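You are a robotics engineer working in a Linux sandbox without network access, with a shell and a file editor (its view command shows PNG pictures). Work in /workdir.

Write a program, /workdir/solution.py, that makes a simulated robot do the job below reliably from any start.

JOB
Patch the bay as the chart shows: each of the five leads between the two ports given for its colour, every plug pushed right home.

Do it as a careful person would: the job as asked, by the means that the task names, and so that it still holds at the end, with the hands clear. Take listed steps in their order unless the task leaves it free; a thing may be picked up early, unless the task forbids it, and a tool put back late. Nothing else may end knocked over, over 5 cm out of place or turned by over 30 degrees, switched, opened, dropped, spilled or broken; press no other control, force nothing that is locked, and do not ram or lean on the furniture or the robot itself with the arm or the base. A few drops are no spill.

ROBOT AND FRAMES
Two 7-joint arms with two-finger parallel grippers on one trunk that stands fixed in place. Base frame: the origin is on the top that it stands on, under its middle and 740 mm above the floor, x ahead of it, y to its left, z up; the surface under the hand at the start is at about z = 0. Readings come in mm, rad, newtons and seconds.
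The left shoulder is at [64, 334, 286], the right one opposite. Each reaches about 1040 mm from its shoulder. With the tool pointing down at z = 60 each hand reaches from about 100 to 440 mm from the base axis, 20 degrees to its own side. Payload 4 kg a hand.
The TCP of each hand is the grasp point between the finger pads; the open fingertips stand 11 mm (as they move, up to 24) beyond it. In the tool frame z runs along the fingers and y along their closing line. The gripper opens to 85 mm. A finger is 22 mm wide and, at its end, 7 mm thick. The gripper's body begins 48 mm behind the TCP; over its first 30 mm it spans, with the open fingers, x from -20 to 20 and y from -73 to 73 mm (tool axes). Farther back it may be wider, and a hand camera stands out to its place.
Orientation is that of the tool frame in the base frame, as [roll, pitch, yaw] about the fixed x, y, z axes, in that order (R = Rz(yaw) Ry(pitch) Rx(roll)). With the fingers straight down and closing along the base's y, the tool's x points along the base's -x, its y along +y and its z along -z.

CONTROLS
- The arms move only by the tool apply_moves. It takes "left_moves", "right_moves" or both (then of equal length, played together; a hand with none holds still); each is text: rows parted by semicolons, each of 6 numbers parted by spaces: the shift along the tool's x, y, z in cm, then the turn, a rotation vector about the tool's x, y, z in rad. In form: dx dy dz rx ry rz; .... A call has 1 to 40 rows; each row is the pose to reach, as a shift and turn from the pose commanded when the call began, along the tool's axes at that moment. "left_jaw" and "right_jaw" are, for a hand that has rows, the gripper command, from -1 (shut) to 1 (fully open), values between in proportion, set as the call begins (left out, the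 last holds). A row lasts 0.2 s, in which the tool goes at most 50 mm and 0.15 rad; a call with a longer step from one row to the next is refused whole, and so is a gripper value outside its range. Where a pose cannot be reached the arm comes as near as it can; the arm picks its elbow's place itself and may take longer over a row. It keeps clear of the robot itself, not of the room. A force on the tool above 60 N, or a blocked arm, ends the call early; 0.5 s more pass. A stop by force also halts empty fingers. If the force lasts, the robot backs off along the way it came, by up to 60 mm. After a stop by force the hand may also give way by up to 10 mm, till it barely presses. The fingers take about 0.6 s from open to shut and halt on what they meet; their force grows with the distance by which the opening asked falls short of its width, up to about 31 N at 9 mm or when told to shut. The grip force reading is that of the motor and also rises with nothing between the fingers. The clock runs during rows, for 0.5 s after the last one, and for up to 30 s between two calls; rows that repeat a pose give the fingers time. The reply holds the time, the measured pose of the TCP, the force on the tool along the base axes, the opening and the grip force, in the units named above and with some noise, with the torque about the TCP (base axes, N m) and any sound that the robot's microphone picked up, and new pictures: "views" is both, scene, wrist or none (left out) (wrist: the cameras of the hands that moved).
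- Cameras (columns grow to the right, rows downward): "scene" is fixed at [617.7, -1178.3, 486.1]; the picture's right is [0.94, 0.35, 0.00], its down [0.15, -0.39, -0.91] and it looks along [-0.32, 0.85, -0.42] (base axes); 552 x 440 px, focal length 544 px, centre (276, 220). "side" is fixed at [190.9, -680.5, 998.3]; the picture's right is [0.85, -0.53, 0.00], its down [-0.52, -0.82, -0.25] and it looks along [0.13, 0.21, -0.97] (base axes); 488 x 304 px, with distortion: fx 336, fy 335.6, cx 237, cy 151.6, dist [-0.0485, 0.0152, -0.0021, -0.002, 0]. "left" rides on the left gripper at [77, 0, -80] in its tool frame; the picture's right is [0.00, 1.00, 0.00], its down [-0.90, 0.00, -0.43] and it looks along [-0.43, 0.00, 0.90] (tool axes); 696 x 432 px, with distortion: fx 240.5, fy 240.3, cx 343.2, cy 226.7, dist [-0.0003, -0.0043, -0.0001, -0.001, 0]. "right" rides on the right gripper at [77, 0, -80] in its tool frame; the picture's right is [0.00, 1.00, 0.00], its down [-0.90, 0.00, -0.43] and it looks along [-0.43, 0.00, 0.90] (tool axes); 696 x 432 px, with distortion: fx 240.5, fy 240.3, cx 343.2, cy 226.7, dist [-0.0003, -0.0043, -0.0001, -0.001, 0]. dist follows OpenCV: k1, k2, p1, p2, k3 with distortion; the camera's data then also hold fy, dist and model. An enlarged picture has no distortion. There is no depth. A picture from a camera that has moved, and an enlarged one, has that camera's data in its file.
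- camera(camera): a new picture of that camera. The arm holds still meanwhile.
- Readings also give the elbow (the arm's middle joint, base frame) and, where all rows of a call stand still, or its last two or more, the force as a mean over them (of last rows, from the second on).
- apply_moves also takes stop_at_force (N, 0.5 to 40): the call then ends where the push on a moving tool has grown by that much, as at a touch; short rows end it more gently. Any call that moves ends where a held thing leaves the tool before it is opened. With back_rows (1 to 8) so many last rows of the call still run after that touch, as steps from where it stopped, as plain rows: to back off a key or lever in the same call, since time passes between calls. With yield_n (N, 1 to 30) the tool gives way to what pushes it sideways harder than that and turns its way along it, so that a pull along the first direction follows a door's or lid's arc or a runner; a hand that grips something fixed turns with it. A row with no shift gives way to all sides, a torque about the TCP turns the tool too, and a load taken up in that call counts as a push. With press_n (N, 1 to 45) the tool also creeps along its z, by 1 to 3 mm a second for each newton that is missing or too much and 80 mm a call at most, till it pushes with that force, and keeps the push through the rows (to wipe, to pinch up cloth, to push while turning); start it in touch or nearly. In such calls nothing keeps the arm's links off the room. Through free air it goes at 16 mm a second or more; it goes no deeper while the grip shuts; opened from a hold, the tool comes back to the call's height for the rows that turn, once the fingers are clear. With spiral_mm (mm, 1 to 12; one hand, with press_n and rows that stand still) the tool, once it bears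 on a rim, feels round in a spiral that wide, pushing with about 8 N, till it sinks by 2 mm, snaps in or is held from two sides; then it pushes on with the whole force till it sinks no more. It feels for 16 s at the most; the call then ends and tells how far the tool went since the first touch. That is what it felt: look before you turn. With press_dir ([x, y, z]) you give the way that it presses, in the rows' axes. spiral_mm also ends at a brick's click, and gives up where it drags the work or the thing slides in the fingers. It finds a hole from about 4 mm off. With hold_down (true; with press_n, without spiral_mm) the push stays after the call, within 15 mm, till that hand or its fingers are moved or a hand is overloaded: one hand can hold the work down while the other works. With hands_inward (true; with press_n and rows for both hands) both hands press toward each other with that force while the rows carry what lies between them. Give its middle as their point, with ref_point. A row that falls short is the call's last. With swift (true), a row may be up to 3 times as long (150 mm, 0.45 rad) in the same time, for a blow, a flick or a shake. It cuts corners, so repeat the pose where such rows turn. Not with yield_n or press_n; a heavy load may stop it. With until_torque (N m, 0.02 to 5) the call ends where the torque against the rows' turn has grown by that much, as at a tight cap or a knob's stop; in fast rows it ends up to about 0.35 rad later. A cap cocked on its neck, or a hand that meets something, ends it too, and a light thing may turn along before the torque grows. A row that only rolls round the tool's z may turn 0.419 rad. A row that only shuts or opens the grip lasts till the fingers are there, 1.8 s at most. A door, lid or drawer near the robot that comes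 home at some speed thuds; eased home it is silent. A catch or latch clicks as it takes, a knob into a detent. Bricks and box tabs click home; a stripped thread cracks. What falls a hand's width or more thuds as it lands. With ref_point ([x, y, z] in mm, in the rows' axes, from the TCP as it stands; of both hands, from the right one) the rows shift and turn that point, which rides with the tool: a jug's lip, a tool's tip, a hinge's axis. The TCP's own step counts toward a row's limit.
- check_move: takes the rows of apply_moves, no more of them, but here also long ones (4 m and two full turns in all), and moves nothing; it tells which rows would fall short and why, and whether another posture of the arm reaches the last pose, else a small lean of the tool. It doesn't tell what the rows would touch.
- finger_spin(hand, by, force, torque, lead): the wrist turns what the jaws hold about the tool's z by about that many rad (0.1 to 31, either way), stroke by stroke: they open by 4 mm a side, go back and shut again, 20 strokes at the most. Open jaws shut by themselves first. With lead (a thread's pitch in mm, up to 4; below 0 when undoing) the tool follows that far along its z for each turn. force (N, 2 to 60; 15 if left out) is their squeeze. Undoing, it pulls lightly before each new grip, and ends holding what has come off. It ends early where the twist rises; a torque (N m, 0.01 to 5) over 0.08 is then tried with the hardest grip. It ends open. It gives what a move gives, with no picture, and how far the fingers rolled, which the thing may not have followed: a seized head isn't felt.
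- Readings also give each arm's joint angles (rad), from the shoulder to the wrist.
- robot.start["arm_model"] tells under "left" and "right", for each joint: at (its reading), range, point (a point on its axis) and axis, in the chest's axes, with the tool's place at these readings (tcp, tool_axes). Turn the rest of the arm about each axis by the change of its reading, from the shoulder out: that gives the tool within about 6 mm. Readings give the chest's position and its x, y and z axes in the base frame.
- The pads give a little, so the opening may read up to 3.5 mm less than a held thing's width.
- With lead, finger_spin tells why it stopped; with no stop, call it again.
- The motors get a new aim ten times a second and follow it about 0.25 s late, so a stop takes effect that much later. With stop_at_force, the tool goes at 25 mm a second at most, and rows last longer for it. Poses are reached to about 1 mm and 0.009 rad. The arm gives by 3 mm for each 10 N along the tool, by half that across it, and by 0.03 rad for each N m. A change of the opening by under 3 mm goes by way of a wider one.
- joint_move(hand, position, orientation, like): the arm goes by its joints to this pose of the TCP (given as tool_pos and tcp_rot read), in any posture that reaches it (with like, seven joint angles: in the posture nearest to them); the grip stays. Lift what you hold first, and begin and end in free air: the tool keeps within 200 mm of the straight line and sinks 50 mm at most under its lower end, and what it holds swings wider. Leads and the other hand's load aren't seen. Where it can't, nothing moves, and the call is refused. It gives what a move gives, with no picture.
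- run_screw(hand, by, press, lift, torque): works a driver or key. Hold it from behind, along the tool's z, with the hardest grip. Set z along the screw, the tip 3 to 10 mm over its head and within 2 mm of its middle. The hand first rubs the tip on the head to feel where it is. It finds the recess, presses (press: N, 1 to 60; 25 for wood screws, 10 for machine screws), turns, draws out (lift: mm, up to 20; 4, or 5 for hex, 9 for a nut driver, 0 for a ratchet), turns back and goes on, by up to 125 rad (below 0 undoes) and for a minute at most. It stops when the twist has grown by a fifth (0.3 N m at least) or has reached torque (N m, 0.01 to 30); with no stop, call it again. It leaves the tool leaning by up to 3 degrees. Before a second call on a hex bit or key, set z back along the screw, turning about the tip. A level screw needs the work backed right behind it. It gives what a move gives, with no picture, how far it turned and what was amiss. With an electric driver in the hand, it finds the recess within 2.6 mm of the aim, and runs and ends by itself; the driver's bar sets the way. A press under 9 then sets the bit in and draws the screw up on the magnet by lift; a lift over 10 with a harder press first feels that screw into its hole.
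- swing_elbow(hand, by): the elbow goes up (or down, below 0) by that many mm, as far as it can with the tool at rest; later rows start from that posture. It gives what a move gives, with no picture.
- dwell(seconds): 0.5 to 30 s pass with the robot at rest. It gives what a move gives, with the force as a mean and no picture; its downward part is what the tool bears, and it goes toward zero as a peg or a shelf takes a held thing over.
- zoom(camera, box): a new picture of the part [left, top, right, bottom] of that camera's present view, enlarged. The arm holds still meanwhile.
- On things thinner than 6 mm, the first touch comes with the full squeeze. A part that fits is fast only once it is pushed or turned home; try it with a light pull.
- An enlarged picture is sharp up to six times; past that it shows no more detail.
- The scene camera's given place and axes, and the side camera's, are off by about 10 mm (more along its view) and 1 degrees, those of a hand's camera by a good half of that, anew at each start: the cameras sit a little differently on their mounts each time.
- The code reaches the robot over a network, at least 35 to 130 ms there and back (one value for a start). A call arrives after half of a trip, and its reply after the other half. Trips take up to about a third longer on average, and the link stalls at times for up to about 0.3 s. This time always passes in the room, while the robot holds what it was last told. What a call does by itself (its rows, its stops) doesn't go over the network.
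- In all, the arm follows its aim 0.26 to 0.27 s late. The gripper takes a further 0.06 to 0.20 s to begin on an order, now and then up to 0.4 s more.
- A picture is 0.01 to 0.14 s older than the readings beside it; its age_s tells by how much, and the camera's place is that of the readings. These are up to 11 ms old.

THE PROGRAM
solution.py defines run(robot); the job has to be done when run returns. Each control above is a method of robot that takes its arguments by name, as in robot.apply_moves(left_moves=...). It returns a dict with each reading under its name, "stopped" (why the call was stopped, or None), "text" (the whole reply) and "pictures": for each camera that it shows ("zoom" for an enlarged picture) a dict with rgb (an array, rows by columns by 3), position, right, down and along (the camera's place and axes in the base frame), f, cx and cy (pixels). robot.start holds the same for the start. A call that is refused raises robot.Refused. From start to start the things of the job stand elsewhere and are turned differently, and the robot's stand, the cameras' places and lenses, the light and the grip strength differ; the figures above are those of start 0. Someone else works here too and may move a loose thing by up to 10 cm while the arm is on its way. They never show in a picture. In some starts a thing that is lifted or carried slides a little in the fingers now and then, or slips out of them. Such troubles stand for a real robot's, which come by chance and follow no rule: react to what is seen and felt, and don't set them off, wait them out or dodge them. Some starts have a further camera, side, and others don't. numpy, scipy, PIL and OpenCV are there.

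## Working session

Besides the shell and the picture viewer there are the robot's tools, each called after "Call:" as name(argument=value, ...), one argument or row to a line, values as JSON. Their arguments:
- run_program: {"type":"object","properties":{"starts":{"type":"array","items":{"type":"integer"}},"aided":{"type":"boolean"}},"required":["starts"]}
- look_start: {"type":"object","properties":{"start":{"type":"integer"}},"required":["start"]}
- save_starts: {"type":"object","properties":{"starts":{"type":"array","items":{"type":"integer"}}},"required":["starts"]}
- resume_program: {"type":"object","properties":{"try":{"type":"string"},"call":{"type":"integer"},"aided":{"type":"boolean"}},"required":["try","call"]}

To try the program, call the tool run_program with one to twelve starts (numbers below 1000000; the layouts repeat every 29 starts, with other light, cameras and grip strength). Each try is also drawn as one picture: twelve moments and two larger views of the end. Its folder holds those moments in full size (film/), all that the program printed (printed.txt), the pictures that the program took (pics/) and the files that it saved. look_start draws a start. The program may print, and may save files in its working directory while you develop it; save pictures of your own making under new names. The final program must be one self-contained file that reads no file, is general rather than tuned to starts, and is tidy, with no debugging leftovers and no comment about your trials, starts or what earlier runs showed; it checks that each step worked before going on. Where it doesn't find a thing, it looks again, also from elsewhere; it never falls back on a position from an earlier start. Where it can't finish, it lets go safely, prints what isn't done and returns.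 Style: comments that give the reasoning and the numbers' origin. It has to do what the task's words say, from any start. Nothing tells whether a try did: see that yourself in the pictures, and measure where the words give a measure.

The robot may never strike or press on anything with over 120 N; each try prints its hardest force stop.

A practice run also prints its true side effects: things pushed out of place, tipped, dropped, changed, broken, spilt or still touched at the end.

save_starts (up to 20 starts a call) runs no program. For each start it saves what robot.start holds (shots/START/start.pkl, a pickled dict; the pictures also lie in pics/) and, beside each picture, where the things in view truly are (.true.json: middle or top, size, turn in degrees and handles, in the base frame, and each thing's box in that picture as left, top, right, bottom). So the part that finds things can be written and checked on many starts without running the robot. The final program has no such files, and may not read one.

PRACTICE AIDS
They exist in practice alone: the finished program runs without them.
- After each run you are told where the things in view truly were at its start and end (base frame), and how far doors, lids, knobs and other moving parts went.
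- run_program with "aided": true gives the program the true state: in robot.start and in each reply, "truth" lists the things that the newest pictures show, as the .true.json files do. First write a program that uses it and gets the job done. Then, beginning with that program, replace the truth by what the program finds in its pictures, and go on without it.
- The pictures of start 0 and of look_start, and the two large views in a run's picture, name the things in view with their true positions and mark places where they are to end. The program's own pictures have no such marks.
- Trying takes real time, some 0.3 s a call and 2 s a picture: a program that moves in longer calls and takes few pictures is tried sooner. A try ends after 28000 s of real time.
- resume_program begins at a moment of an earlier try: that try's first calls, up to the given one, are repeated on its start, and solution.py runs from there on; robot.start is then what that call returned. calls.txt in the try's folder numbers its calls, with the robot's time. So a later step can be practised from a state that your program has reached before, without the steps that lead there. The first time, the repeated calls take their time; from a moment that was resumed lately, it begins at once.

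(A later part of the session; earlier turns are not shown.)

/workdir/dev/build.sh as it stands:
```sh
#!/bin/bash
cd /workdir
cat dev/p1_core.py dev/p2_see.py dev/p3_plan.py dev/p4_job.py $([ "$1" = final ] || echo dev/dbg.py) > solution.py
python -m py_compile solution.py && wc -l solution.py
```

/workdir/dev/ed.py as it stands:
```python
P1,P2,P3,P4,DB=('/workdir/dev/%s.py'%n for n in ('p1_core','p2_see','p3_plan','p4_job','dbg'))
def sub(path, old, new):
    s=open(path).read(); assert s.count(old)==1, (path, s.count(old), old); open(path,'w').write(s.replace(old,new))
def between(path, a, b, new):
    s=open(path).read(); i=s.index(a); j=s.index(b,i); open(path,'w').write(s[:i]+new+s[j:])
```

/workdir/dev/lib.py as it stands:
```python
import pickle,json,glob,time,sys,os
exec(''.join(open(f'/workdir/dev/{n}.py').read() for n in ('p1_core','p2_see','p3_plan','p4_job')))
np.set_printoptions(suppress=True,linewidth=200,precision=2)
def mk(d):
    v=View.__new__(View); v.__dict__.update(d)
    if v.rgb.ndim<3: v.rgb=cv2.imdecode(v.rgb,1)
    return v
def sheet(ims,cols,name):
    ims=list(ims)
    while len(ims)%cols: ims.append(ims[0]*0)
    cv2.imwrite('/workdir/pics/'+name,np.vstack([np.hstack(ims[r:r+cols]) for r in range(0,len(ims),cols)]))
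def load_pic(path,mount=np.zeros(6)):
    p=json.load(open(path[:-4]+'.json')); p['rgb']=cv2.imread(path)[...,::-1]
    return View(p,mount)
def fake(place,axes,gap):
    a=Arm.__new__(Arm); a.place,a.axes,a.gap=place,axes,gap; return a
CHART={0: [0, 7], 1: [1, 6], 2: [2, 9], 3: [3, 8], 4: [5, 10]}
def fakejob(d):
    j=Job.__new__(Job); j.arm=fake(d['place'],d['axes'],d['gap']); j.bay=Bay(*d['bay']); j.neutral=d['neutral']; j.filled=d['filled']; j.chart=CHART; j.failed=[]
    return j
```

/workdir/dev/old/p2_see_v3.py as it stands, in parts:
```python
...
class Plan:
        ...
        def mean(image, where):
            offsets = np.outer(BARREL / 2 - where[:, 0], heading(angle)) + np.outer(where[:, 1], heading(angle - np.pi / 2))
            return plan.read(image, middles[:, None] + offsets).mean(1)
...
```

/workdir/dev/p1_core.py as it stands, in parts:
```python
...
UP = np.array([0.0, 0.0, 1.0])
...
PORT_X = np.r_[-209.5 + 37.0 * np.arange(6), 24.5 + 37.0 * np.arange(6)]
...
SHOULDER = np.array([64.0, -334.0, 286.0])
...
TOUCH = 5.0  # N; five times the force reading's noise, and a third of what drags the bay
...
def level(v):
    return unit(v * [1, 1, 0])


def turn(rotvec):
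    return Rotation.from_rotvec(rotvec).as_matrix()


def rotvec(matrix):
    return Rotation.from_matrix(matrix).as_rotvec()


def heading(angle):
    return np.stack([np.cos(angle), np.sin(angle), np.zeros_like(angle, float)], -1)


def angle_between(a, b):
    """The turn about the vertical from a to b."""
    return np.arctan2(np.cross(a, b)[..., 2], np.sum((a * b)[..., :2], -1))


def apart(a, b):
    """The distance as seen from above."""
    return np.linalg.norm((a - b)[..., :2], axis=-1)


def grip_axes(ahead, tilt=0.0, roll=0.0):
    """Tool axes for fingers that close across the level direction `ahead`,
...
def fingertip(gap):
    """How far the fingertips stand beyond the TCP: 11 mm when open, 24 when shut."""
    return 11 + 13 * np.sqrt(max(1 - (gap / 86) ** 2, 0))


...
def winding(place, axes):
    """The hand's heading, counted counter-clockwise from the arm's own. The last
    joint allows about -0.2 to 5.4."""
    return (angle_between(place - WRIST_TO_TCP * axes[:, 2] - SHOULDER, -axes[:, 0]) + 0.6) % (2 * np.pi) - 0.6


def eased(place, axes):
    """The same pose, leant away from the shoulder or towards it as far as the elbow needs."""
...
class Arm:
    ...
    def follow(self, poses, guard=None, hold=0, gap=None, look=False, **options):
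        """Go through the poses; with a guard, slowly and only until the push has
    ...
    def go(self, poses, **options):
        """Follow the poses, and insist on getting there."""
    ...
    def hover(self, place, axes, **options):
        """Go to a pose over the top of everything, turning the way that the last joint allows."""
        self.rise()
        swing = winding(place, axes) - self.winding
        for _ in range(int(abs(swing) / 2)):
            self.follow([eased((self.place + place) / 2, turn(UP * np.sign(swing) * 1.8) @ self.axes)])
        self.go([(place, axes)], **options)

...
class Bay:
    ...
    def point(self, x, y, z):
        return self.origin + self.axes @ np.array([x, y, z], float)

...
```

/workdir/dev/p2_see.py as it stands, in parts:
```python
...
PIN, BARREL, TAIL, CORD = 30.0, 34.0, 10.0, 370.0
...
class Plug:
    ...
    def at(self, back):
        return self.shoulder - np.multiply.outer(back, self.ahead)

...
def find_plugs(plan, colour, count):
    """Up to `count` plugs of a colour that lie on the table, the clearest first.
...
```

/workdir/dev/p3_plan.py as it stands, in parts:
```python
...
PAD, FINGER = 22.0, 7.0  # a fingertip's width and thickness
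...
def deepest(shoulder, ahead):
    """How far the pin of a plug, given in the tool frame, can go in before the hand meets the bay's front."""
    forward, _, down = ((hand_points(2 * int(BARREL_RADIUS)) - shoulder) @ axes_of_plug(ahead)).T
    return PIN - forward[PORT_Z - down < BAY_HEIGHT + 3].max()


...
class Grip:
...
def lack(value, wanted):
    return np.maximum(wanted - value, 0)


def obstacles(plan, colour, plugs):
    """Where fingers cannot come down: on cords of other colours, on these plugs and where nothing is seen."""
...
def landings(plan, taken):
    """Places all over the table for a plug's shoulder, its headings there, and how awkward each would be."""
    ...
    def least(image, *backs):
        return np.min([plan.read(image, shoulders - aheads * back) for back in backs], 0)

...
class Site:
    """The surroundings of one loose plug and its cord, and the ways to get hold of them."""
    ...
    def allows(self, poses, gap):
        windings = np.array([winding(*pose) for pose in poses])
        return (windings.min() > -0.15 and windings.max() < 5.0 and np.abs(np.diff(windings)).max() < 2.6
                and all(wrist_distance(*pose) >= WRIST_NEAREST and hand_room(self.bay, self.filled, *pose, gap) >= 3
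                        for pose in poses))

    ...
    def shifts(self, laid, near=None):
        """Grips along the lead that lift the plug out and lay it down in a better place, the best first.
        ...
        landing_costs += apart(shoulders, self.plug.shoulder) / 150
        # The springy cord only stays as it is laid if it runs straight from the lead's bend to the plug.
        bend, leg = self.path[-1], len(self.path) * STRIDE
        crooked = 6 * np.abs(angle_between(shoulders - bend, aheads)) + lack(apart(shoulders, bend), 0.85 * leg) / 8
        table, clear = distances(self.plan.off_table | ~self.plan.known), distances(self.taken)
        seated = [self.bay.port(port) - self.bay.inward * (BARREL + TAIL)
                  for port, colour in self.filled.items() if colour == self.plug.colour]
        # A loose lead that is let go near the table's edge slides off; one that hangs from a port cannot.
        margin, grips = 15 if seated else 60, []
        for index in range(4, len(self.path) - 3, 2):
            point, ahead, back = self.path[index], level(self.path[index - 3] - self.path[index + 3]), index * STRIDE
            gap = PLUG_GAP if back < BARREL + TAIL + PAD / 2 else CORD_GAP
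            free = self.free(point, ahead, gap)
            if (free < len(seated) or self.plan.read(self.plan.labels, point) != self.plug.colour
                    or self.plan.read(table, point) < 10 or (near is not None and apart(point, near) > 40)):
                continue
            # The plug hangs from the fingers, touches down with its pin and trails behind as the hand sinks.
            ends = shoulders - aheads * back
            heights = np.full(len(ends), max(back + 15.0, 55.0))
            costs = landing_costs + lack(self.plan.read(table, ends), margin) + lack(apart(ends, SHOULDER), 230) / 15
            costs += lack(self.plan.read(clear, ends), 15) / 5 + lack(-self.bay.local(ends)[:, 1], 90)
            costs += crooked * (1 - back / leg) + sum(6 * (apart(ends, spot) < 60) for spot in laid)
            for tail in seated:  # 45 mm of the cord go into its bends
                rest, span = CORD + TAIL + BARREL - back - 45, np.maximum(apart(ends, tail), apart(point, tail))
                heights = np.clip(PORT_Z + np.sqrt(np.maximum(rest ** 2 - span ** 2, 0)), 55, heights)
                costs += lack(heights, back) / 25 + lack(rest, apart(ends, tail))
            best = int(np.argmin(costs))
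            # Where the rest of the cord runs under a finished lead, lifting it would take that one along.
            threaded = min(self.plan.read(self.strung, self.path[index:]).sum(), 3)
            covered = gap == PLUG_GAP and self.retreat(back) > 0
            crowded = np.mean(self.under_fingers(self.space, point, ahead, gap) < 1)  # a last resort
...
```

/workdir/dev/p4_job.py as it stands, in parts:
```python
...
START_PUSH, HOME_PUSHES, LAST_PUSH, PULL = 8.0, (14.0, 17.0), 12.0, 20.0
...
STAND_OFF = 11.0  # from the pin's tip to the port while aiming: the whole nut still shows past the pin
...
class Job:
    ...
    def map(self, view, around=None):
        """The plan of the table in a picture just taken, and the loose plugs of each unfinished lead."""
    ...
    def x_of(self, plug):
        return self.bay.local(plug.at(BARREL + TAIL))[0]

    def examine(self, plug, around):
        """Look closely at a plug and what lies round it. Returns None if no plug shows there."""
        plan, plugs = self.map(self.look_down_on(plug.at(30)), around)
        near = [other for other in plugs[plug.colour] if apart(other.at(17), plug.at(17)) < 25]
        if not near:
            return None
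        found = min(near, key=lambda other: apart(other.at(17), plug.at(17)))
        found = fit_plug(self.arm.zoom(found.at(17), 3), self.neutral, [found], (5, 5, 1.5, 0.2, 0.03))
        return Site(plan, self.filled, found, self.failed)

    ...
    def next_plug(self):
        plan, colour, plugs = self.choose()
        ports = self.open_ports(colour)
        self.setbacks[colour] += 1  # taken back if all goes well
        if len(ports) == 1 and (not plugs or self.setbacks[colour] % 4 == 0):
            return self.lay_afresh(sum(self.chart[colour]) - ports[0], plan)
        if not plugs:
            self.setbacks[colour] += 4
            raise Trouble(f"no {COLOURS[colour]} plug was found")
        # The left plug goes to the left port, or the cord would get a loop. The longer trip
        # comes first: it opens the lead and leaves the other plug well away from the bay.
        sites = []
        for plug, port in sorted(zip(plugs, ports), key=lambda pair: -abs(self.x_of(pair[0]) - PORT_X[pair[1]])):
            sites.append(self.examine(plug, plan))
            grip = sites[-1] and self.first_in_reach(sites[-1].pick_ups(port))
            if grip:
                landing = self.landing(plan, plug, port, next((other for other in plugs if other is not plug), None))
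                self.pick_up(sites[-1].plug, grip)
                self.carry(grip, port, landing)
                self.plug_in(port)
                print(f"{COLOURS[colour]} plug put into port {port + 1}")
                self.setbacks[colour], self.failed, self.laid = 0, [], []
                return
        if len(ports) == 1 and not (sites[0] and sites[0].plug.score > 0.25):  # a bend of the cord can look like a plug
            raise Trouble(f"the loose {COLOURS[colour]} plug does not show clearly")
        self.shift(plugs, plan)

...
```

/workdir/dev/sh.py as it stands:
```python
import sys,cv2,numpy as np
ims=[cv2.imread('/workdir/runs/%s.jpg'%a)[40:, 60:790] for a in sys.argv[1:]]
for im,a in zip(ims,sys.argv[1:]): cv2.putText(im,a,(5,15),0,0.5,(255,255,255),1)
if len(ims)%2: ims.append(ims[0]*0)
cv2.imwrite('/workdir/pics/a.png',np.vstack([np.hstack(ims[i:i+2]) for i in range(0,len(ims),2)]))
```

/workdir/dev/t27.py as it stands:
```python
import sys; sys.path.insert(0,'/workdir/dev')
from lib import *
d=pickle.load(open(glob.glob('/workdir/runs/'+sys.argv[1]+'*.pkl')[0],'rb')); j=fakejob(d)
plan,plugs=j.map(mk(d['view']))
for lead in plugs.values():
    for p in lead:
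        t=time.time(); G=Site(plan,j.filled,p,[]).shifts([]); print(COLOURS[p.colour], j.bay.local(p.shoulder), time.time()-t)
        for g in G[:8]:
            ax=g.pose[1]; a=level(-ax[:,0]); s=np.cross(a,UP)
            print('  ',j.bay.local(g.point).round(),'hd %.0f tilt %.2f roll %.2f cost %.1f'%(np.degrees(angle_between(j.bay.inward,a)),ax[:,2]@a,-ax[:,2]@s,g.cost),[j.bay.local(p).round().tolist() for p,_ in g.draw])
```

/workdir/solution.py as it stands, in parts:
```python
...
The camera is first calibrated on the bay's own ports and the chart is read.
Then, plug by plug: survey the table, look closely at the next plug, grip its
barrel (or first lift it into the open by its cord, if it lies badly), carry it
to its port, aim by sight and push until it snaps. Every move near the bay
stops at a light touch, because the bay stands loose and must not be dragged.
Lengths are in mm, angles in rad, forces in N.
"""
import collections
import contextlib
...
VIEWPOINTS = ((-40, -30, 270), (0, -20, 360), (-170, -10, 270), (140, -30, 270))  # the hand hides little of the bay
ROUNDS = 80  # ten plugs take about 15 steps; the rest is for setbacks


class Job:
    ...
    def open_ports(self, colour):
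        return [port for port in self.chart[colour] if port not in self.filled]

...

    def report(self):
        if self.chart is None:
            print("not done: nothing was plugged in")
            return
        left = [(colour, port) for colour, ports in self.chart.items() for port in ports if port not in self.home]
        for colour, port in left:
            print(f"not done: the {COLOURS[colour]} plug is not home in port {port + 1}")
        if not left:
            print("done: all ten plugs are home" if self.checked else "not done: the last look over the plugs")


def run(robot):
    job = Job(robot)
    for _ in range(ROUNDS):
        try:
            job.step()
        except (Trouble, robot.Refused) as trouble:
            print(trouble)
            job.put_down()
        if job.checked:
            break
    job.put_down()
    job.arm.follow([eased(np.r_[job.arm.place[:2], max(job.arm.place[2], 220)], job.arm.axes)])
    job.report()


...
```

View /workdir/pics/a.png

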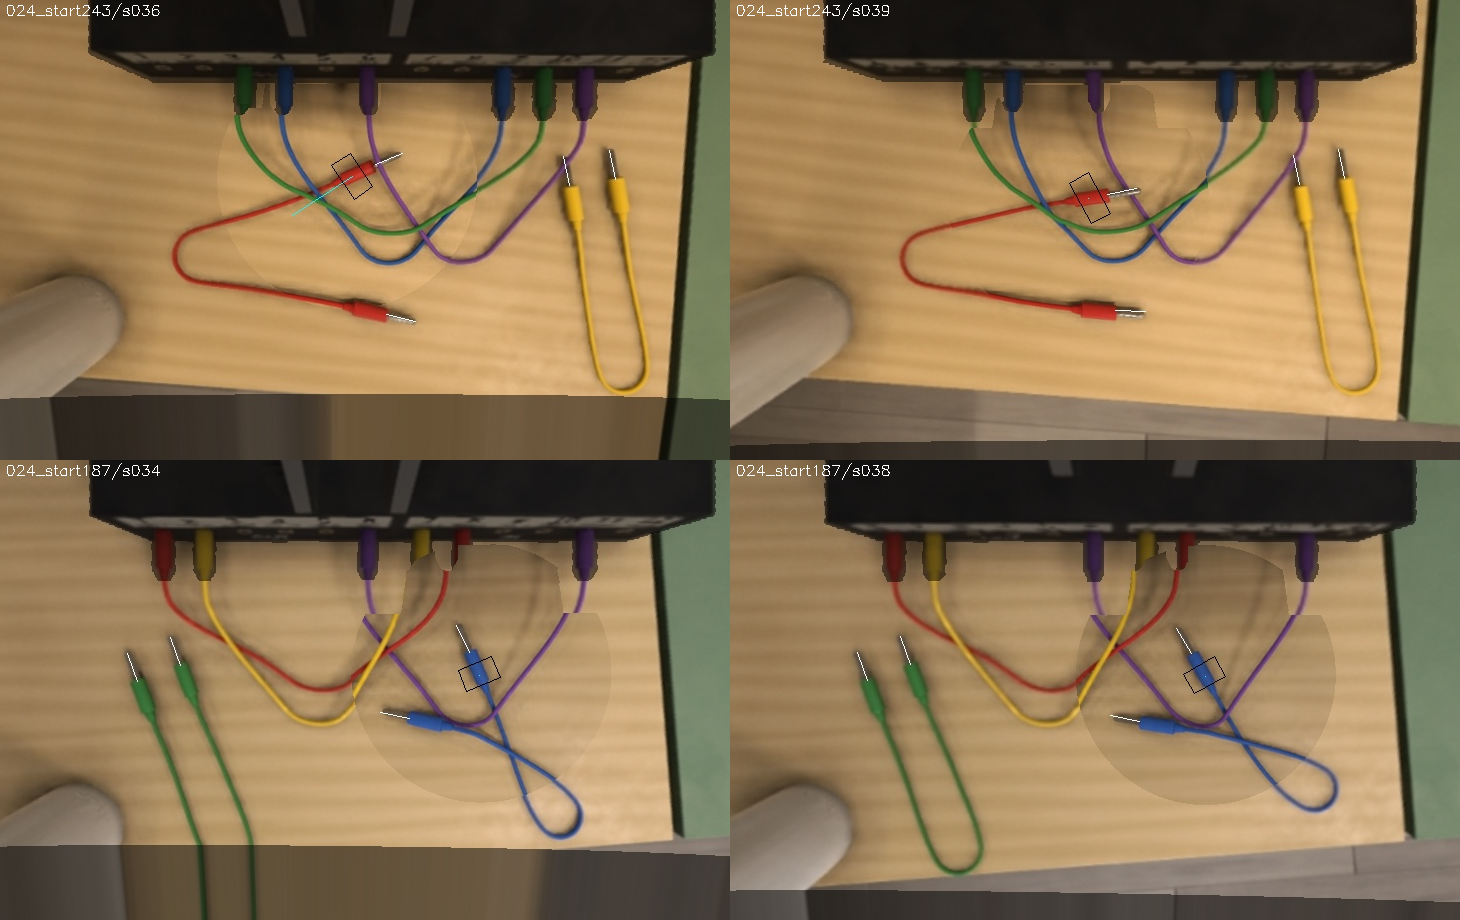

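```bash
cd /workdir; grep -E "^(MAP .* survey|CHOOSE|GRIP [^n]|>> |LIFT)" runs/023_start185/log.txt | grep -v chart | cut -c1-170 | sed -n 20,75p
```

```text
GRIP [ -93.9 -125.2    6.8] hd -13 tilt 0.00 roll 0.10 gap 22.0 cost 2.2 draw [[-102.0, -168.0, 33.0]]
>> red plug put into port 8
MAP 21 survey red [-155.3  -46.2    7. ] hd 29 pitch 0.00 sc 1.50; yellow [ 180.7 -104.3    7. ] hd 11 pitch 0.00 sc 1.50; yellow [225.7 -96.3   7. ] hd 11 pitch 0.00 sc 
CHOOSE red ['red [-155.3  -46.2    7. ] hd 29 pitch 0.00 sc 1.50'] 0
GRIP [-142.   -69.5    6.8] hd 30 tilt -0.10 roll 0.00 gap 22.0 cost 1.7 draw [[-143.0, -68.0, 32.0]]
>> red plug put into port 1
MAP 25 survey yellow [ 180.7 -105.3    7. ] hd 11 pitch 0.00 sc 1.50; yellow [225.7 -94.3   7. ] hd 11 pitch 0.00 sc 1.50; green [-252.6 -108.3    7. ] hd 59 pitch 0.00 s
CHOOSE yellow ['yellow [ 180.7 -105.3    7. ] hd 11 pitch 0.00 sc 1.50', 'yellow [225.7 -94.3   7. ] hd 11 pitch 0.00 sc 1.50'] 0
GRIP [ 184.7 -126.8    7.1] hd 11 tilt 0.08 roll -0.00 gap 22.0 cost 1.1 draw [[185.0, -128.0, 32.0]]
LIFT
>> yellow plug put into port 2
MAP 29 survey yellow [  50.  -232.2    7. ] hd -91 pitch 0.00 sc 1.50; green [-250.6 -109.3    7. ] hd 59 pitch 0.00 sc 1.50; green [-232.6  -72.3    7. ] hd 59 pitch 0.0
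CHOOSE yellow ['yellow [  50.  -232.2    7. ] hd -91 pitch 0.00 sc 1.50'] 0
GRIP [  25.9 -232.     7.1] hd -83 tilt 0.08 roll -0.00 gap 26.165180408377793 cost 1.1 draw [[24.0, -232.0, 32.0]]
>> yellow plug put into port 7
MAP 33 survey green [-251.6 -108.3    7. ] hd 59 pitch 0.00 sc 1.50; green [-234.6  -71.3    7. ] hd 59 pitch 0.00 sc 1.08
CHOOSE green ['green [-251.6 -108.3    7. ] hd 59 pitch 0.00 sc 1.50', 'green [-234.6  -71.3    7. ] hd 59 pitch 0.00 sc 1.08'] 0
GRIP [-210.1 -132.5    7. ] hd 54 tilt 0.33 roll 0.21 gap 22.0 cost 3.1 draw [[-187.0, -141.0, 93.0], [12.0, -237.0, 103.0], [26.0, -239.0, 40.0]]
>> moving a green plug into the open
MAP 37 survey 
MAP 38 survey 
MAP 39 survey 
MAP 40 survey green [-179.6  -92.3    7. ] hd 59 pitch 0.00 sc 0.82
CHOOSE green ['green [-179.6  -92.3    7. ] hd 59 pitch 0.00 sc 0.82'] 1
GRIP [ -38.6 -198.4    7. ] hd 48 tilt 0.08 roll -0.00 gap 13.0 cost 6.2 draw [[-2.0, -231.0, 216.0], [95.0, -230.0, 226.0], [147.0, -229.0, 35.0]]
>> moving a green plug into the open
MAP 43 survey 
MAP 44 survey 
MAP 45 survey 
MAP 46 survey 
CHOOSE green [] 2
>> no green plug was found
MAP 47 survey 
MAP 48 survey 
MAP 49 survey 
MAP 50 survey 
CHOOSE green [] 7
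>> no green plug was found
MAP 51 survey 
MAP 52 survey 
MAP 53 survey 
MAP 54 survey 
CHOOSE green [] 12
>> no green plug was found
MAP 55 survey 
MAP 56 survey 
MAP 57 survey 
MAP 58 survey 
CHOOSE green [] 17
>> no green plug was found
MAP 59 survey 
MAP 60 survey 
MAP 61 survey 
MAP 62 survey 
CHOOSE green [] 22
>> no green plug was found
```

```bash
cd /workdir; python dev/sh.py 023_start185/s033 023_start185/s037 023_start185/s040 023_start185/s043
```

```text
(no output)
```

View /workdir/pics/a.png

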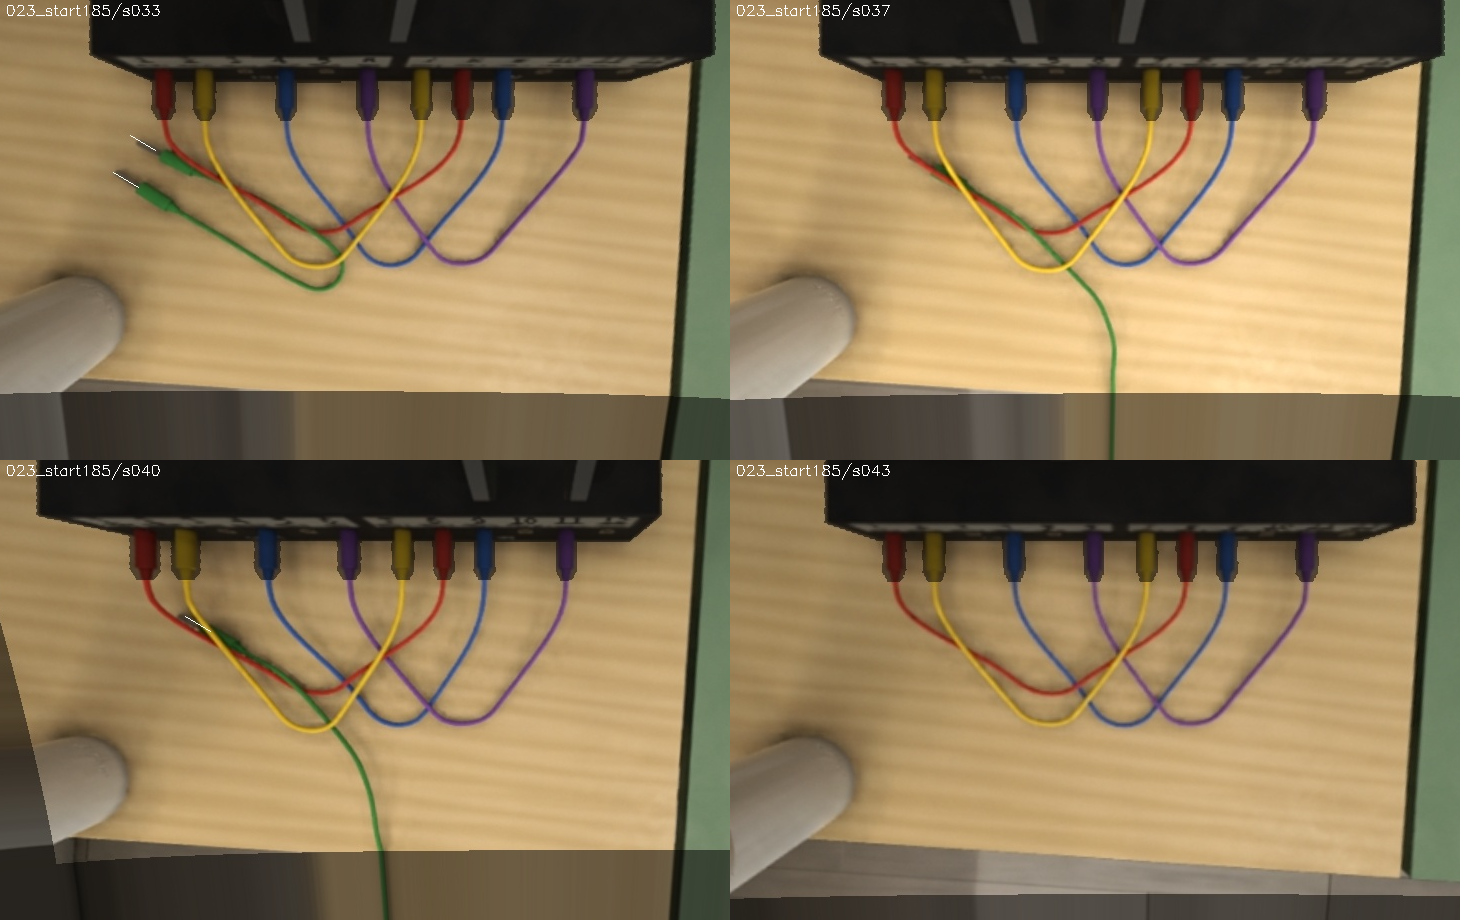

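```bash
cd /workdir; cp dev/p3_plan.py dev/old/p3_v6.py; cp dev/p4_job.py dev/old/p4_v6.py; python - <<'EOF'
import sys; sys.path.insert(0,'dev')
from ed import *
sub(P3,'''        margin, grips = 15 if seated else 60, []
''','''        margin, grips = 15 if seated else 60, []
        # Where the other plug does not show and the cord runs over the edge, all of it has to be drawn up.
        lone = not seated and sum(other.colour == self.plug.colour for other in self.plan.plugs) < 2
        brink = self.plan.points[lone & (self.plan.labels == self.plug.colour) & (table < 4)]
''')
sub(P3,'''            for tail in seated:  # 45 mm''','''            if len(brink):
                costs += lack(apart(ends, brink.mean(0)), CORD + 2 * (BARREL + TAIL) - back) / 8
            for tail in seated:  # 45 mm''')
sub(P4,'''        # The left plug goes to the left port, or the cord would get a loop. The longer trip
        # comes first: it opens the lead and leaves the other plug well away from the bay.
        sites = []
        for plug, port in sorted(zip(plugs, ports), key=lambda pair: -abs(self.x_of(pair[0]) - PORT_X[pair[1]])):
''','''        sites = []
        # The left plug goes to the left port, or the cord would get a loop.
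        for plug, port in sorted(zip(plugs, ports), key=lambda pair: self.rank(*pair)):
''')
sub(P4,'''    def examine(self, plug, around):''','''    def rank(self, plug, port):
        """The plug with the longer trip comes first: that opens the lead and leaves the
        other plug well away from the bay. One that has just given trouble comes last."""
        return sum(apart(spot, plug.at(20)) < 35 for spot in self.failed), -abs(self.x_of(plug) - PORT_X[port])

    def examine(self, plug, around):''')
EOF
python dev/t27.py 023_start185/d040_survey; python dev/t27.py 023_start185/d033_survey
```

```text
green [-179.6   -92.29    7.  ] 0.1998612880706787
   [ -29. -230.    7.] hd 22 tilt 0.08 roll -0.00 cost 11.1 [[-22.0, -249.0, 248.0], [165.0, -218.0, 258.0], [227.0, -216.0, 35.0]]
   [ -32. -223.    7.] hd 26 tilt 0.08 roll 0.00 cost 11.3 [[-20.0, -247.0, 240.0], [171.0, -218.0, 250.0], [231.0, -216.0, 35.0]]
   [ -36. -216.    7.] hd 32 tilt 0.08 roll -0.00 cost 11.6 [[-18.0, -244.0, 232.0], [178.0, -218.0, 242.0], [235.0, -216.0, 35.0]]
   [ -46. -203.    7.] hd 38 tilt 0.08 roll -0.00 cost 11.6 [[-17.0, -240.0, 216.0], [233.0, -200.0, 226.0], [223.0, -252.0, 35.0]]
   [ -26. -238.    7.] hd 22 tilt 0.08 roll -0.00 cost 12.0 [[-22.0, -249.0, 256.0], [159.0, -218.0, 266.0], [223.0, -216.0, 35.0]]
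   [ -41. -210.    7.] hd 37 tilt 0.08 roll 0.00 cost 12.1 [[-17.0, -241.0, 224.0], [207.0, -198.0, 234.0], [186.0, -249.0, 35.0]]
   [ -50. -197.    7.] hd 38 tilt 0.08 roll -0.00 cost 17.1 [[-22.0, -234.0, 208.0], [234.0, -195.0, 218.0], [224.0, -244.0, 35.0]]
   [ -71. -172.    7.] hd 41 tilt 0.08 roll 0.00 cost 18.1 [[-45.0, -202.0, 176.0], [239.0, -173.0, 186.0], [231.0, -213.0, 35.0]]
green [-251.6  -108.29    7.  ] 0.3890542984008789
   [-210. -133.    7.] hd 55 tilt 0.33 roll 0.21 cost 4.1 [[-187.0, -141.0, 93.0], [196.0, -134.0, 103.0], [183.0, -139.0, 40.0]]
   [-155. -165.    7.] hd 58 tilt 0.34 roll 0.00 cost 4.2 [[-122.0, -186.0, 154.0], [130.0, -181.0, 164.0], [99.0, -193.0, 37.0]]
   [-176. -153.    7.] hd 58 tilt 0.34 roll 0.11 cost 4.3 [[-146.0, -168.0, 131.0], [146.0, -177.0, 141.0], [122.0, -187.0, 38.0]]
   [-149. -170.    7.] hd 57 tilt 0.34 roll -0.00 cost 4.4 [[-114.0, -192.0, 162.0], [113.0, -195.0, 172.0], [79.0, -208.0, 37.0]]
   [-169. -157.    7.] hd 59 tilt 0.34 roll 0.11 cost 4.4 [[-137.0, -173.0, 139.0], [141.0, -179.0, 149.0], [114.0, -190.0, 38.0]]
   [-142. -174.    7.] hd 57 tilt 0.34 roll -0.00 cost 4.5 [[-106.0, -197.0, 170.0], [108.0, -197.0, 180.0], [72.0, -211.0, 37.0]]
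   [-162. -161.    7.] hd 58 tilt 0.34 roll 0.11 cost 4.5 [[-128.0, -178.0, 147.0], [136.0, -181.0, 157.0], [107.0, -192.0, 38.0]]
   [-135. -178.    7.] hd 58 tilt 0.34 roll -0.00 cost 5.0 [[-97.0, -202.0, 178.0], [102.0, -199.0, 188.0], [64.0, -214.0, 37.0]]
green [-234.6   -71.29    7.  ] 0.21347975730895996
   [ -87. -145.    7.] hd 55 tilt 0.08 roll -0.00 cost 16.8 [[-49.0, -172.0, 208.0], [87.0, -205.0, 218.0], [40.0, -223.0, 35.0]]
   [ -80. -150.    7.] hd 53 tilt 0.08 roll -0.00 cost 17.7 [[-41.0, -180.0, 216.0], [82.0, -207.0, 226.0], [33.0, -226.0, 35.0]]
   [-200.  -92.    7.] hd 62 tilt 0.34 roll 0.11 cost 18.5 [[-192.0, -93.0, 83.0], [201.0, -129.0, 93.0], [190.0, -133.0, 38.0]]
   [-100. -137.    7.] hd 67 tilt 0.08 roll 0.00 cost 18.8 [[-70.0, -150.0, 192.0], [97.0, -201.0, 202.0], [55.0, -218.0, 35.0]]
   [ -94. -141.    7.] hd 59 tilt 0.08 roll 0.00 cost 19.1 [[-60.0, -161.0, 200.0], [92.0, -203.0, 210.0], [47.0, -221.0, 35.0]]
   [-193.  -95.    7.] hd 76 tilt 0.34 roll 0.00 cost 19.4 [[-186.0, -97.0, 90.0], [196.0, -129.0, 100.0], [183.0, -134.0, 37.0]]
   [ -74. -155.    7.] hd 52 tilt 0.08 roll -0.00 cost 20.4 [[-34.0, -187.0, 224.0], [65.0, -221.0, 234.0], [13.0, -241.0, 35.0]]
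   [ -62. -165.    7.] hd 48 tilt 0.08 roll 0.00 cost 20.8 [[-20.0, -201.0, 240.0], [54.0, -225.0, 250.0], [-2.0, -247.0, 35.0]]
```

```bash
cd /workdir; python - <<'EOF'
import sys; sys.path.insert(0,'dev')
from ed import *
sub(P4,'''ROUNDS = 80  # ten plugs take about 15 steps; the rest is for setbacks
''','''ROUNDS = 80  # ten plugs take about 15 steps; the rest is for setbacks
PATIENCE = 30  # setbacks with one lead: that is six searches from all viewpoints if it is nowhere to be seen
''')
sub(P4,'''    def report(self):''','''    def is_stuck(self):
        waiting = [self.setbacks[colour] for colour in self.chart or () if self.open_ports(colour)]
        return min(waiting, default=0) >= PATIENCE

    def report(self):''')
sub(P4,'''        if job.checked:
            break''','''        if job.checked or job.is_stuck():
            break''')
sub(P1,'''Then, plug by plug: survey the table, look closely at the next plug, grip its
barrel (or first lift it into the open by its cord, if it lies badly), carry it
to its port, aim by sight and push until it snaps. Every move near the bay
stops at a light touch, because the bay stands loose and must not be dragged.
Lengths are in mm, angles in rad, forces in N.''','''Then, plug by plug: survey the table, look closely at the next plug, grip its
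barrel (or first lift it into the open by its cord, if it lies badly), carry it
to its port, aim by sight and push until it snaps. Where the lead's other end
would be dragged through the rest, the whole lead is lifted and laid down anew
on the way. Every move near the bay stops at a light touch, because the bay
stands loose and must not be dragged. A last look checks all ten plugs.
Lengths are in mm, angles in rad, forces in N.''')
EOF
dev/build.sh; awk '{ if (length($0) > 130) print FILENAME": "FNR": "length($0) }' dev/p?_*.py; awk '{ if (length($0) > 120) n++ } END {print n " lines over 120"}' dev/p?_*.py; python -m pyflakes solution.py 2>&1 | head
```

```text
1677 solution.py
dev/p1_core.py: 36: 132
dev/p3_plan.py: 116: 131
dev/p3_plan.py: 126: 134
dev/p4_job.py: 70: 134
dev/p4_job.py: 119: 132
25 lines over 120
python3.13: No module named pyflakes
```

```bash
cd /workdir; awk '{ if (length($0) > 120) print FILENAME":"FNR": "$0 }' dev/p?_*.py
```

```text
dev/p1_core.py:36: POSTURE = np.array([0.8, 0.33, 1.05, 1.7, -0.15, 1.4, -2.8])  # as at the start, with the hand straight out; the elbow 90 mm inwards
dev/p1_core.py:229:         return np.linalg.norm(self.place - place) < 6 * slack and np.linalg.norm(rotvec(self.axes.T @ axes)) < 0.06 * slack
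dev/p1_core.py:240:         like = POSTURE + np.r_[angle_between(heading(0), self.place - SHOULDER), np.zeros(5), winding(self.place, self.axes)]
dev/p1_core.py:249:         self.follow([(self.place, self.axes)], hold=2, press_n=force, spiral_mm=4, press_dir=(self.axes.T @ way).tolist())
dev/p1_core.py:258:                 self.follow([(self.place + level(self.force) * 15 - UP * np.clip(self.place[2] - 45, 0, 30), self.axes)],
dev/p2_see.py:170:             offsets = np.outer(BARREL / 2 - where[:, 0], heading(angle)) + np.outer(where[:, 1], heading(angle - np.pi / 2))
dev/p3_plan.py:53:     corners = np.array([(x, y, fingertip(gap)) for x in (-PAD / 2, PAD / 2) for y in (-gap / 2 - FINGER, gap / 2 + FINGER)])
dev/p3_plan.py:78:     return min(itertools.permutations(plugs), key=lambda order: sum(costs[pair] for pair in itertools.combinations(order, 2)))
dev/p3_plan.py:107:     x, y, yaw = (a.ravel() for a in np.meshgrid(np.arange(-330, 260, 12), np.arange(-330, -70, 12), np.arange(-2, 2.1, 0.2)))
dev/p3_plan.py:116:     costs = lack(least(space, 10, 25, 40), 40) / 4 + lack(least(space, -30, -10, 60), 25) / 6 + lack(least(table, -30, 40), 30) / 2
dev/p3_plan.py:117:     costs += 6 * lack(angle_between(shoulders - SHOULDER, aheads), 0.2) + lack(apart(shoulders - aheads * 25, SHOULDER), 300) / 20
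dev/p3_plan.py:124:     shoulders, aheads, costs = landings(plan, obstacles(plan, colour, [plug for plug in plan.plugs if plug.colour != colour]))
dev/p3_plan.py:126:     costs += np.abs(apart(pins, tail) - 320) / 8 + 12 * np.abs(angle_between(pins - tail, aheads) - 0.55 * np.sign(other_port - port))
dev/p3_plan.py:172:         # A plug that points away from the bay can only be turned clockwise, which would loop a cord that comes from the left.
dev/p3_plan.py:193:                 if deepest(axes.T @ (point + ahead * back - place), axes.T @ ahead) >= PIN / 2 and self.allows(poses, gap):
dev/p3_plan.py:250:                         eased(end + UP * heights[best] + aheads[best] * 0.3 * back, spin @ axes), eased(end, spin @ axes)]
dev/p4_job.py:58:                 arm.hover(SHOULDER * [1, 1, 0] + ahead * 340 + UP * 360, grip_axes(turn(UP * 0.4) @ ahead), gap=22, look=True)
dev/p4_job.py:70:         for x, y, z, tilt, roll, yaw in ((110, -60, 85, 0.4, 0, 0.5), (110, -60, 85, 0.1, -0.2, -0.5), (-80, -55, 90, 0.05, 0.35, 0)):
dev/p4_job.py:71:             arm.go([(bay.point(x, y, z), turn(UP * yaw) @ grip_axes(bay.inward, tilt, roll))], guard=TOUCH, look=True, hold=2)
dev/p4_job.py:119:         plugs = {colour: find_plugs(plan, colour, len(self.open_ports(colour))) for colour in self.chart if self.open_ports(colour)}
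dev/p4_job.py:203:         options = [(grip, plug) for plug in plugs for grip in Site(around, self.filled, plug, self.failed).shifts(self.laid)[:1]]
dev/p4_job.py:269:         if landing is None:  # the pin swings 57 mm round the fingers, so the hand only turns when that far from the front
dev/p4_job.py:399:         """Bring out a loose plug that is hidden or hemmed in, by lifting its lead by the end that is already in a port."""
dev/p4_job.py:406:         arm.follow([eased(arm.place - self.bay.inward * out, arm.axes) for out in (12, 24, PIN + STAND_OFF)], guard=PULL)
dev/p4_job.py:464:         """The picture tells the gap between shoulder and nut to about 1 mm. A small one that outlasts pushes is its error."""
```

```bash
cd /workdir; python - <<'EOF'
import sys; sys.path.insert(0,'dev')
from ed import *
sub(P1,'''POSTURE = np.array([0.8, 0.33, 1.05, 1.7, -0.15, 1.4, -2.8])  # as at the start, with the hand straight out; the elbow 90 mm inwards
''','''# Joints far from their limits, with the hand straight out and the elbow 90 mm inwards.
POSTURE = np.array([0.8, 0.33, 1.05, 1.7, -0.15, 1.4, -2.8])
''')
sub(P1,'''        return np.linalg.norm(self.place - place) < 6 * slack and np.linalg.norm(rotvec(self.axes.T @ axes)) < 0.06 * slack
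''','''        return (np.linalg.norm(self.place - place) < 6 * slack
                and np.linalg.norm(rotvec(self.axes.T @ axes)) < 0.06 * slack)
''')
sub(P1,'''        like = POSTURE + np.r_[angle_between(heading(0), self.place - SHOULDER), np.zeros(5), winding(self.place, self.axes)]
''','''        bearing = angle_between(heading(0), self.place - SHOULDER)
        like = POSTURE + np.r_[bearing, np.zeros(5), winding(self.place, self.axes)]
''')
sub(P1,'''        self.follow([(self.place, self.axes)], hold=2, press_n=force, spiral_mm=4, press_dir=(self.axes.T @ way).tolist())
''','''        self.follow([(self.place, self.axes)], hold=2, press_n=force, spiral_mm=4,
                    press_dir=(self.axes.T @ way).tolist())
''')
sub(P1,'''                self.follow([(self.place + level(self.force) * 15 - UP * np.clip(self.place[2] - 45, 0, 30), self.axes)],
                            guard=2 * TOUCH)
''','''                give = level(self.force) * 15 - UP * np.clip(self.place[2] - 45, 0, 30)
                self.follow([(self.place + give, self.axes)], guard=2 * TOUCH)
''')
sub(P2,'''            offsets = np.outer(BARREL / 2 - where[:, 0], heading(angle)) + np.outer(where[:, 1], heading(angle - np.pi / 2))
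''','''            offsets = (where - [BARREL / 2, 0]) @ np.array([-heading(angle), heading(angle - np.pi / 2)])
''')
sub(P3,'''    corners = np.array([(x, y, fingertip(gap)) for x in (-PAD / 2, PAD / 2) for y in (-gap / 2 - FINGER, gap / 2 + FINGER)])
''','''    corners = np.array([(x * PAD / 2, y * (gap / 2 + FINGER), fingertip(gap)) for x in (-1, 1) for y in (-1, 1)])
''')
sub(P3,'''    return min(itertools.permutations(plugs), key=lambda order: sum(costs[pair] for pair in itertools.combinations(order, 2)))
''','''    return min(itertools.permutations(plugs),
               key=lambda order: sum(costs[pair] for pair in itertools.combinations(order, 2)))
''')
sub(P3,'''    x, y, yaw = (a.ravel() for a in np.meshgrid(np.arange(-330, 260, 12), np.arange(-330, -70, 12), np.arange(-2, 2.1, 0.2)))
''','''    x, y, yaw = map(np.ravel, np.meshgrid(np.arange(-330, 260, 12), np.arange(-330, -70, 12), np.arange(-2, 2.1, 0.2)))
''')
sub(P3,'''    costs = lack(least(space, 10, 25, 40), 40) / 4 + lack(least(space, -30, -10, 60), 25) / 6 + lack(least(table, -30, 40), 30) / 2
    costs += 6 * lack(angle_between(shoulders - SHOULDER, aheads), 0.2) + lack(apart(shoulders - aheads * 25, SHOULDER), 300) / 20
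''','''    costs = lack(least(space, 10, 25, 40), 40) / 4 + lack(least(space, -30, -10, 60), 25) / 6
    costs += lack(least(table, -30, 40), 30) / 2
    # The last joint does not turn far to the right, and near the shoulder the hand cannot stand upright.
    costs += 6 * lack(angle_between(shoulders - SHOULDER, aheads), 0.2)
    costs += lack(apart(shoulders - aheads * 25, SHOULDER), 300) / 20
''')
sub(P3,'''    shoulders, aheads, costs = landings(plan, obstacles(plan, colour, [plug for plug in plan.plugs if plug.colour != colour]))
''','''    others = [plug for plug in plan.plugs if plug.colour != colour]
    shoulders, aheads, costs = landings(plan, obstacles(plan, colour, others))
''')
sub(P3,'''    costs += np.abs(apart(pins, tail) - 320) / 8 + 12 * np.abs(angle_between(pins - tail, aheads) - 0.55 * np.sign(other_port - port))
''','''    costs += np.abs(apart(pins, tail) - 320) / 8
    costs += 12 * np.abs(angle_between(pins - tail, aheads) - 0.55 * np.sign(other_port - port))
''')
sub(P3,'''        # A plug that points away from the bay can only be turned clockwise, which would loop a cord that comes from the left.
''','''        # A plug that points away from the bay can only be turned clockwise, which would loop a cord from the left.
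''')
sub(P3,'''                if deepest(axes.T @ (point + ahead * back - place), axes.T @ ahead) >= PIN / 2 and self.allows(poses, gap):
''','''                depth = deepest(axes.T @ (point + ahead * back - place), axes.T @ ahead)
                if depth >= PIN / 2 and self.allows(poses, gap):
''')
sub(P3,'''                        eased(end + UP * heights[best] + aheads[best] * 0.3 * back, spin @ axes), eased(end, spin @ axes)]
''','''                        eased(end + UP * heights[best] + aheads[best] * 0.3 * back, spin @ axes),
                        eased(end, spin @ axes)]
''')
sub(P4,'''                arm.hover(SHOULDER * [1, 1, 0] + ahead * 340 + UP * 360, grip_axes(turn(UP * 0.4) @ ahead), gap=22, look=True)
''','''                place = SHOULDER * [1, 1, 0] + ahead * 340 + UP * 360
                arm.hover(place, grip_axes(turn(UP * 0.4) @ ahead), gap=22, look=True)
''')
sub(P4,'''        for x, y, z, tilt, roll, yaw in ((110, -60, 85, 0.4, 0, 0.5), (110, -60, 85, 0.1, -0.2, -0.5), (-80, -55, 90, 0.05, 0.35, 0)):
            arm.go([(bay.point(x, y, z), turn(UP * yaw) @ grip_axes(bay.inward, tilt, roll))], guard=TOUCH, look=True, hold=2)
''','''        for place, tilt, roll, yaw in (((110, -60, 85), 0.4, 0, 0.5), ((110, -60, 85), 0.1, -0.2, -0.5),
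                                       ((-80, -55, 90), 0.05, 0.35, 0)):
            axes = turn(UP * yaw) @ grip_axes(bay.inward, tilt, roll)
            arm.go([(bay.point(*place), axes)], guard=TOUCH, look=True, hold=2)
''')
sub(P4,'''        plugs = {colour: find_plugs(plan, colour, len(self.open_ports(colour))) for colour in self.chart if self.open_ports(colour)}
''','''        plugs = {colour: find_plugs(plan, colour, len(self.open_ports(colour)))
                 for colour in self.chart if self.open_ports(colour)}
''')
sub(P4,'''        options = [(grip, plug) for plug in plugs for grip in Site(around, self.filled, plug, self.failed).shifts(self.laid)[:1]]
''','''        options = [(grip, plug) for plug in plugs
                   for grip in Site(around, self.filled, plug, self.failed).shifts(self.laid)[:1]]
''')
sub(P4,'''        if landing is None:  # the pin swings 57 mm round the fingers, so the hand only turns when that far from the front
''','''        if landing is None:  # the pin swings 57 mm round the fingers, so the hand only turns that far from the front
''')
sub(P4,'''        """Bring out a loose plug that is hidden or hemmed in, by lifting its lead by the end that is already in a port."""
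''','''        """Bring out a loose plug that is hidden or hemmed in: lift its lead by the end that is already in a port."""
''')
sub(P4,'''        arm.follow([eased(arm.place - self.bay.inward * out, arm.axes) for out in (12, 24, PIN + STAND_OFF)], guard=PULL)
''','''        way_out = [eased(arm.place - self.bay.inward * out, arm.axes) for out in (12, 24, PIN + STAND_OFF)]
        arm.follow(way_out, guard=PULL)
''')
sub(P4,'''        """The picture tells the gap between shoulder and nut to about 1 mm. A small one that outlasts pushes is its error."""
''','''        """A picture tells the gap between shoulder and nut to 1 mm. A small one that outlasts pushes is its error."""
''')
EOF
awk '{ if (length($0) > 120) print FILENAME":"FNR": "$0 }' dev/p?_*.py; python dev/t27.py 023_start185/d033_survey | head -3; dev/build.sh
```

```text
green [-251.6  -108.29    7.  ] 0.37514543533325195
   [-210. -133.    7.] hd 55 tilt 0.33 roll 0.21 cost 4.1 [[-187.0, -141.0, 93.0], [196.0, -134.0, 103.0], [183.0, -139.0, 40.0]]
   [-155. -165.    7.] hd 58 tilt 0.34 roll 0.00 cost 4.2 [[-122.0, -186.0, 154.0], [130.0, -181.0, 164.0], [99.0, -193.0, 37.0]]
1695 solution.py
```

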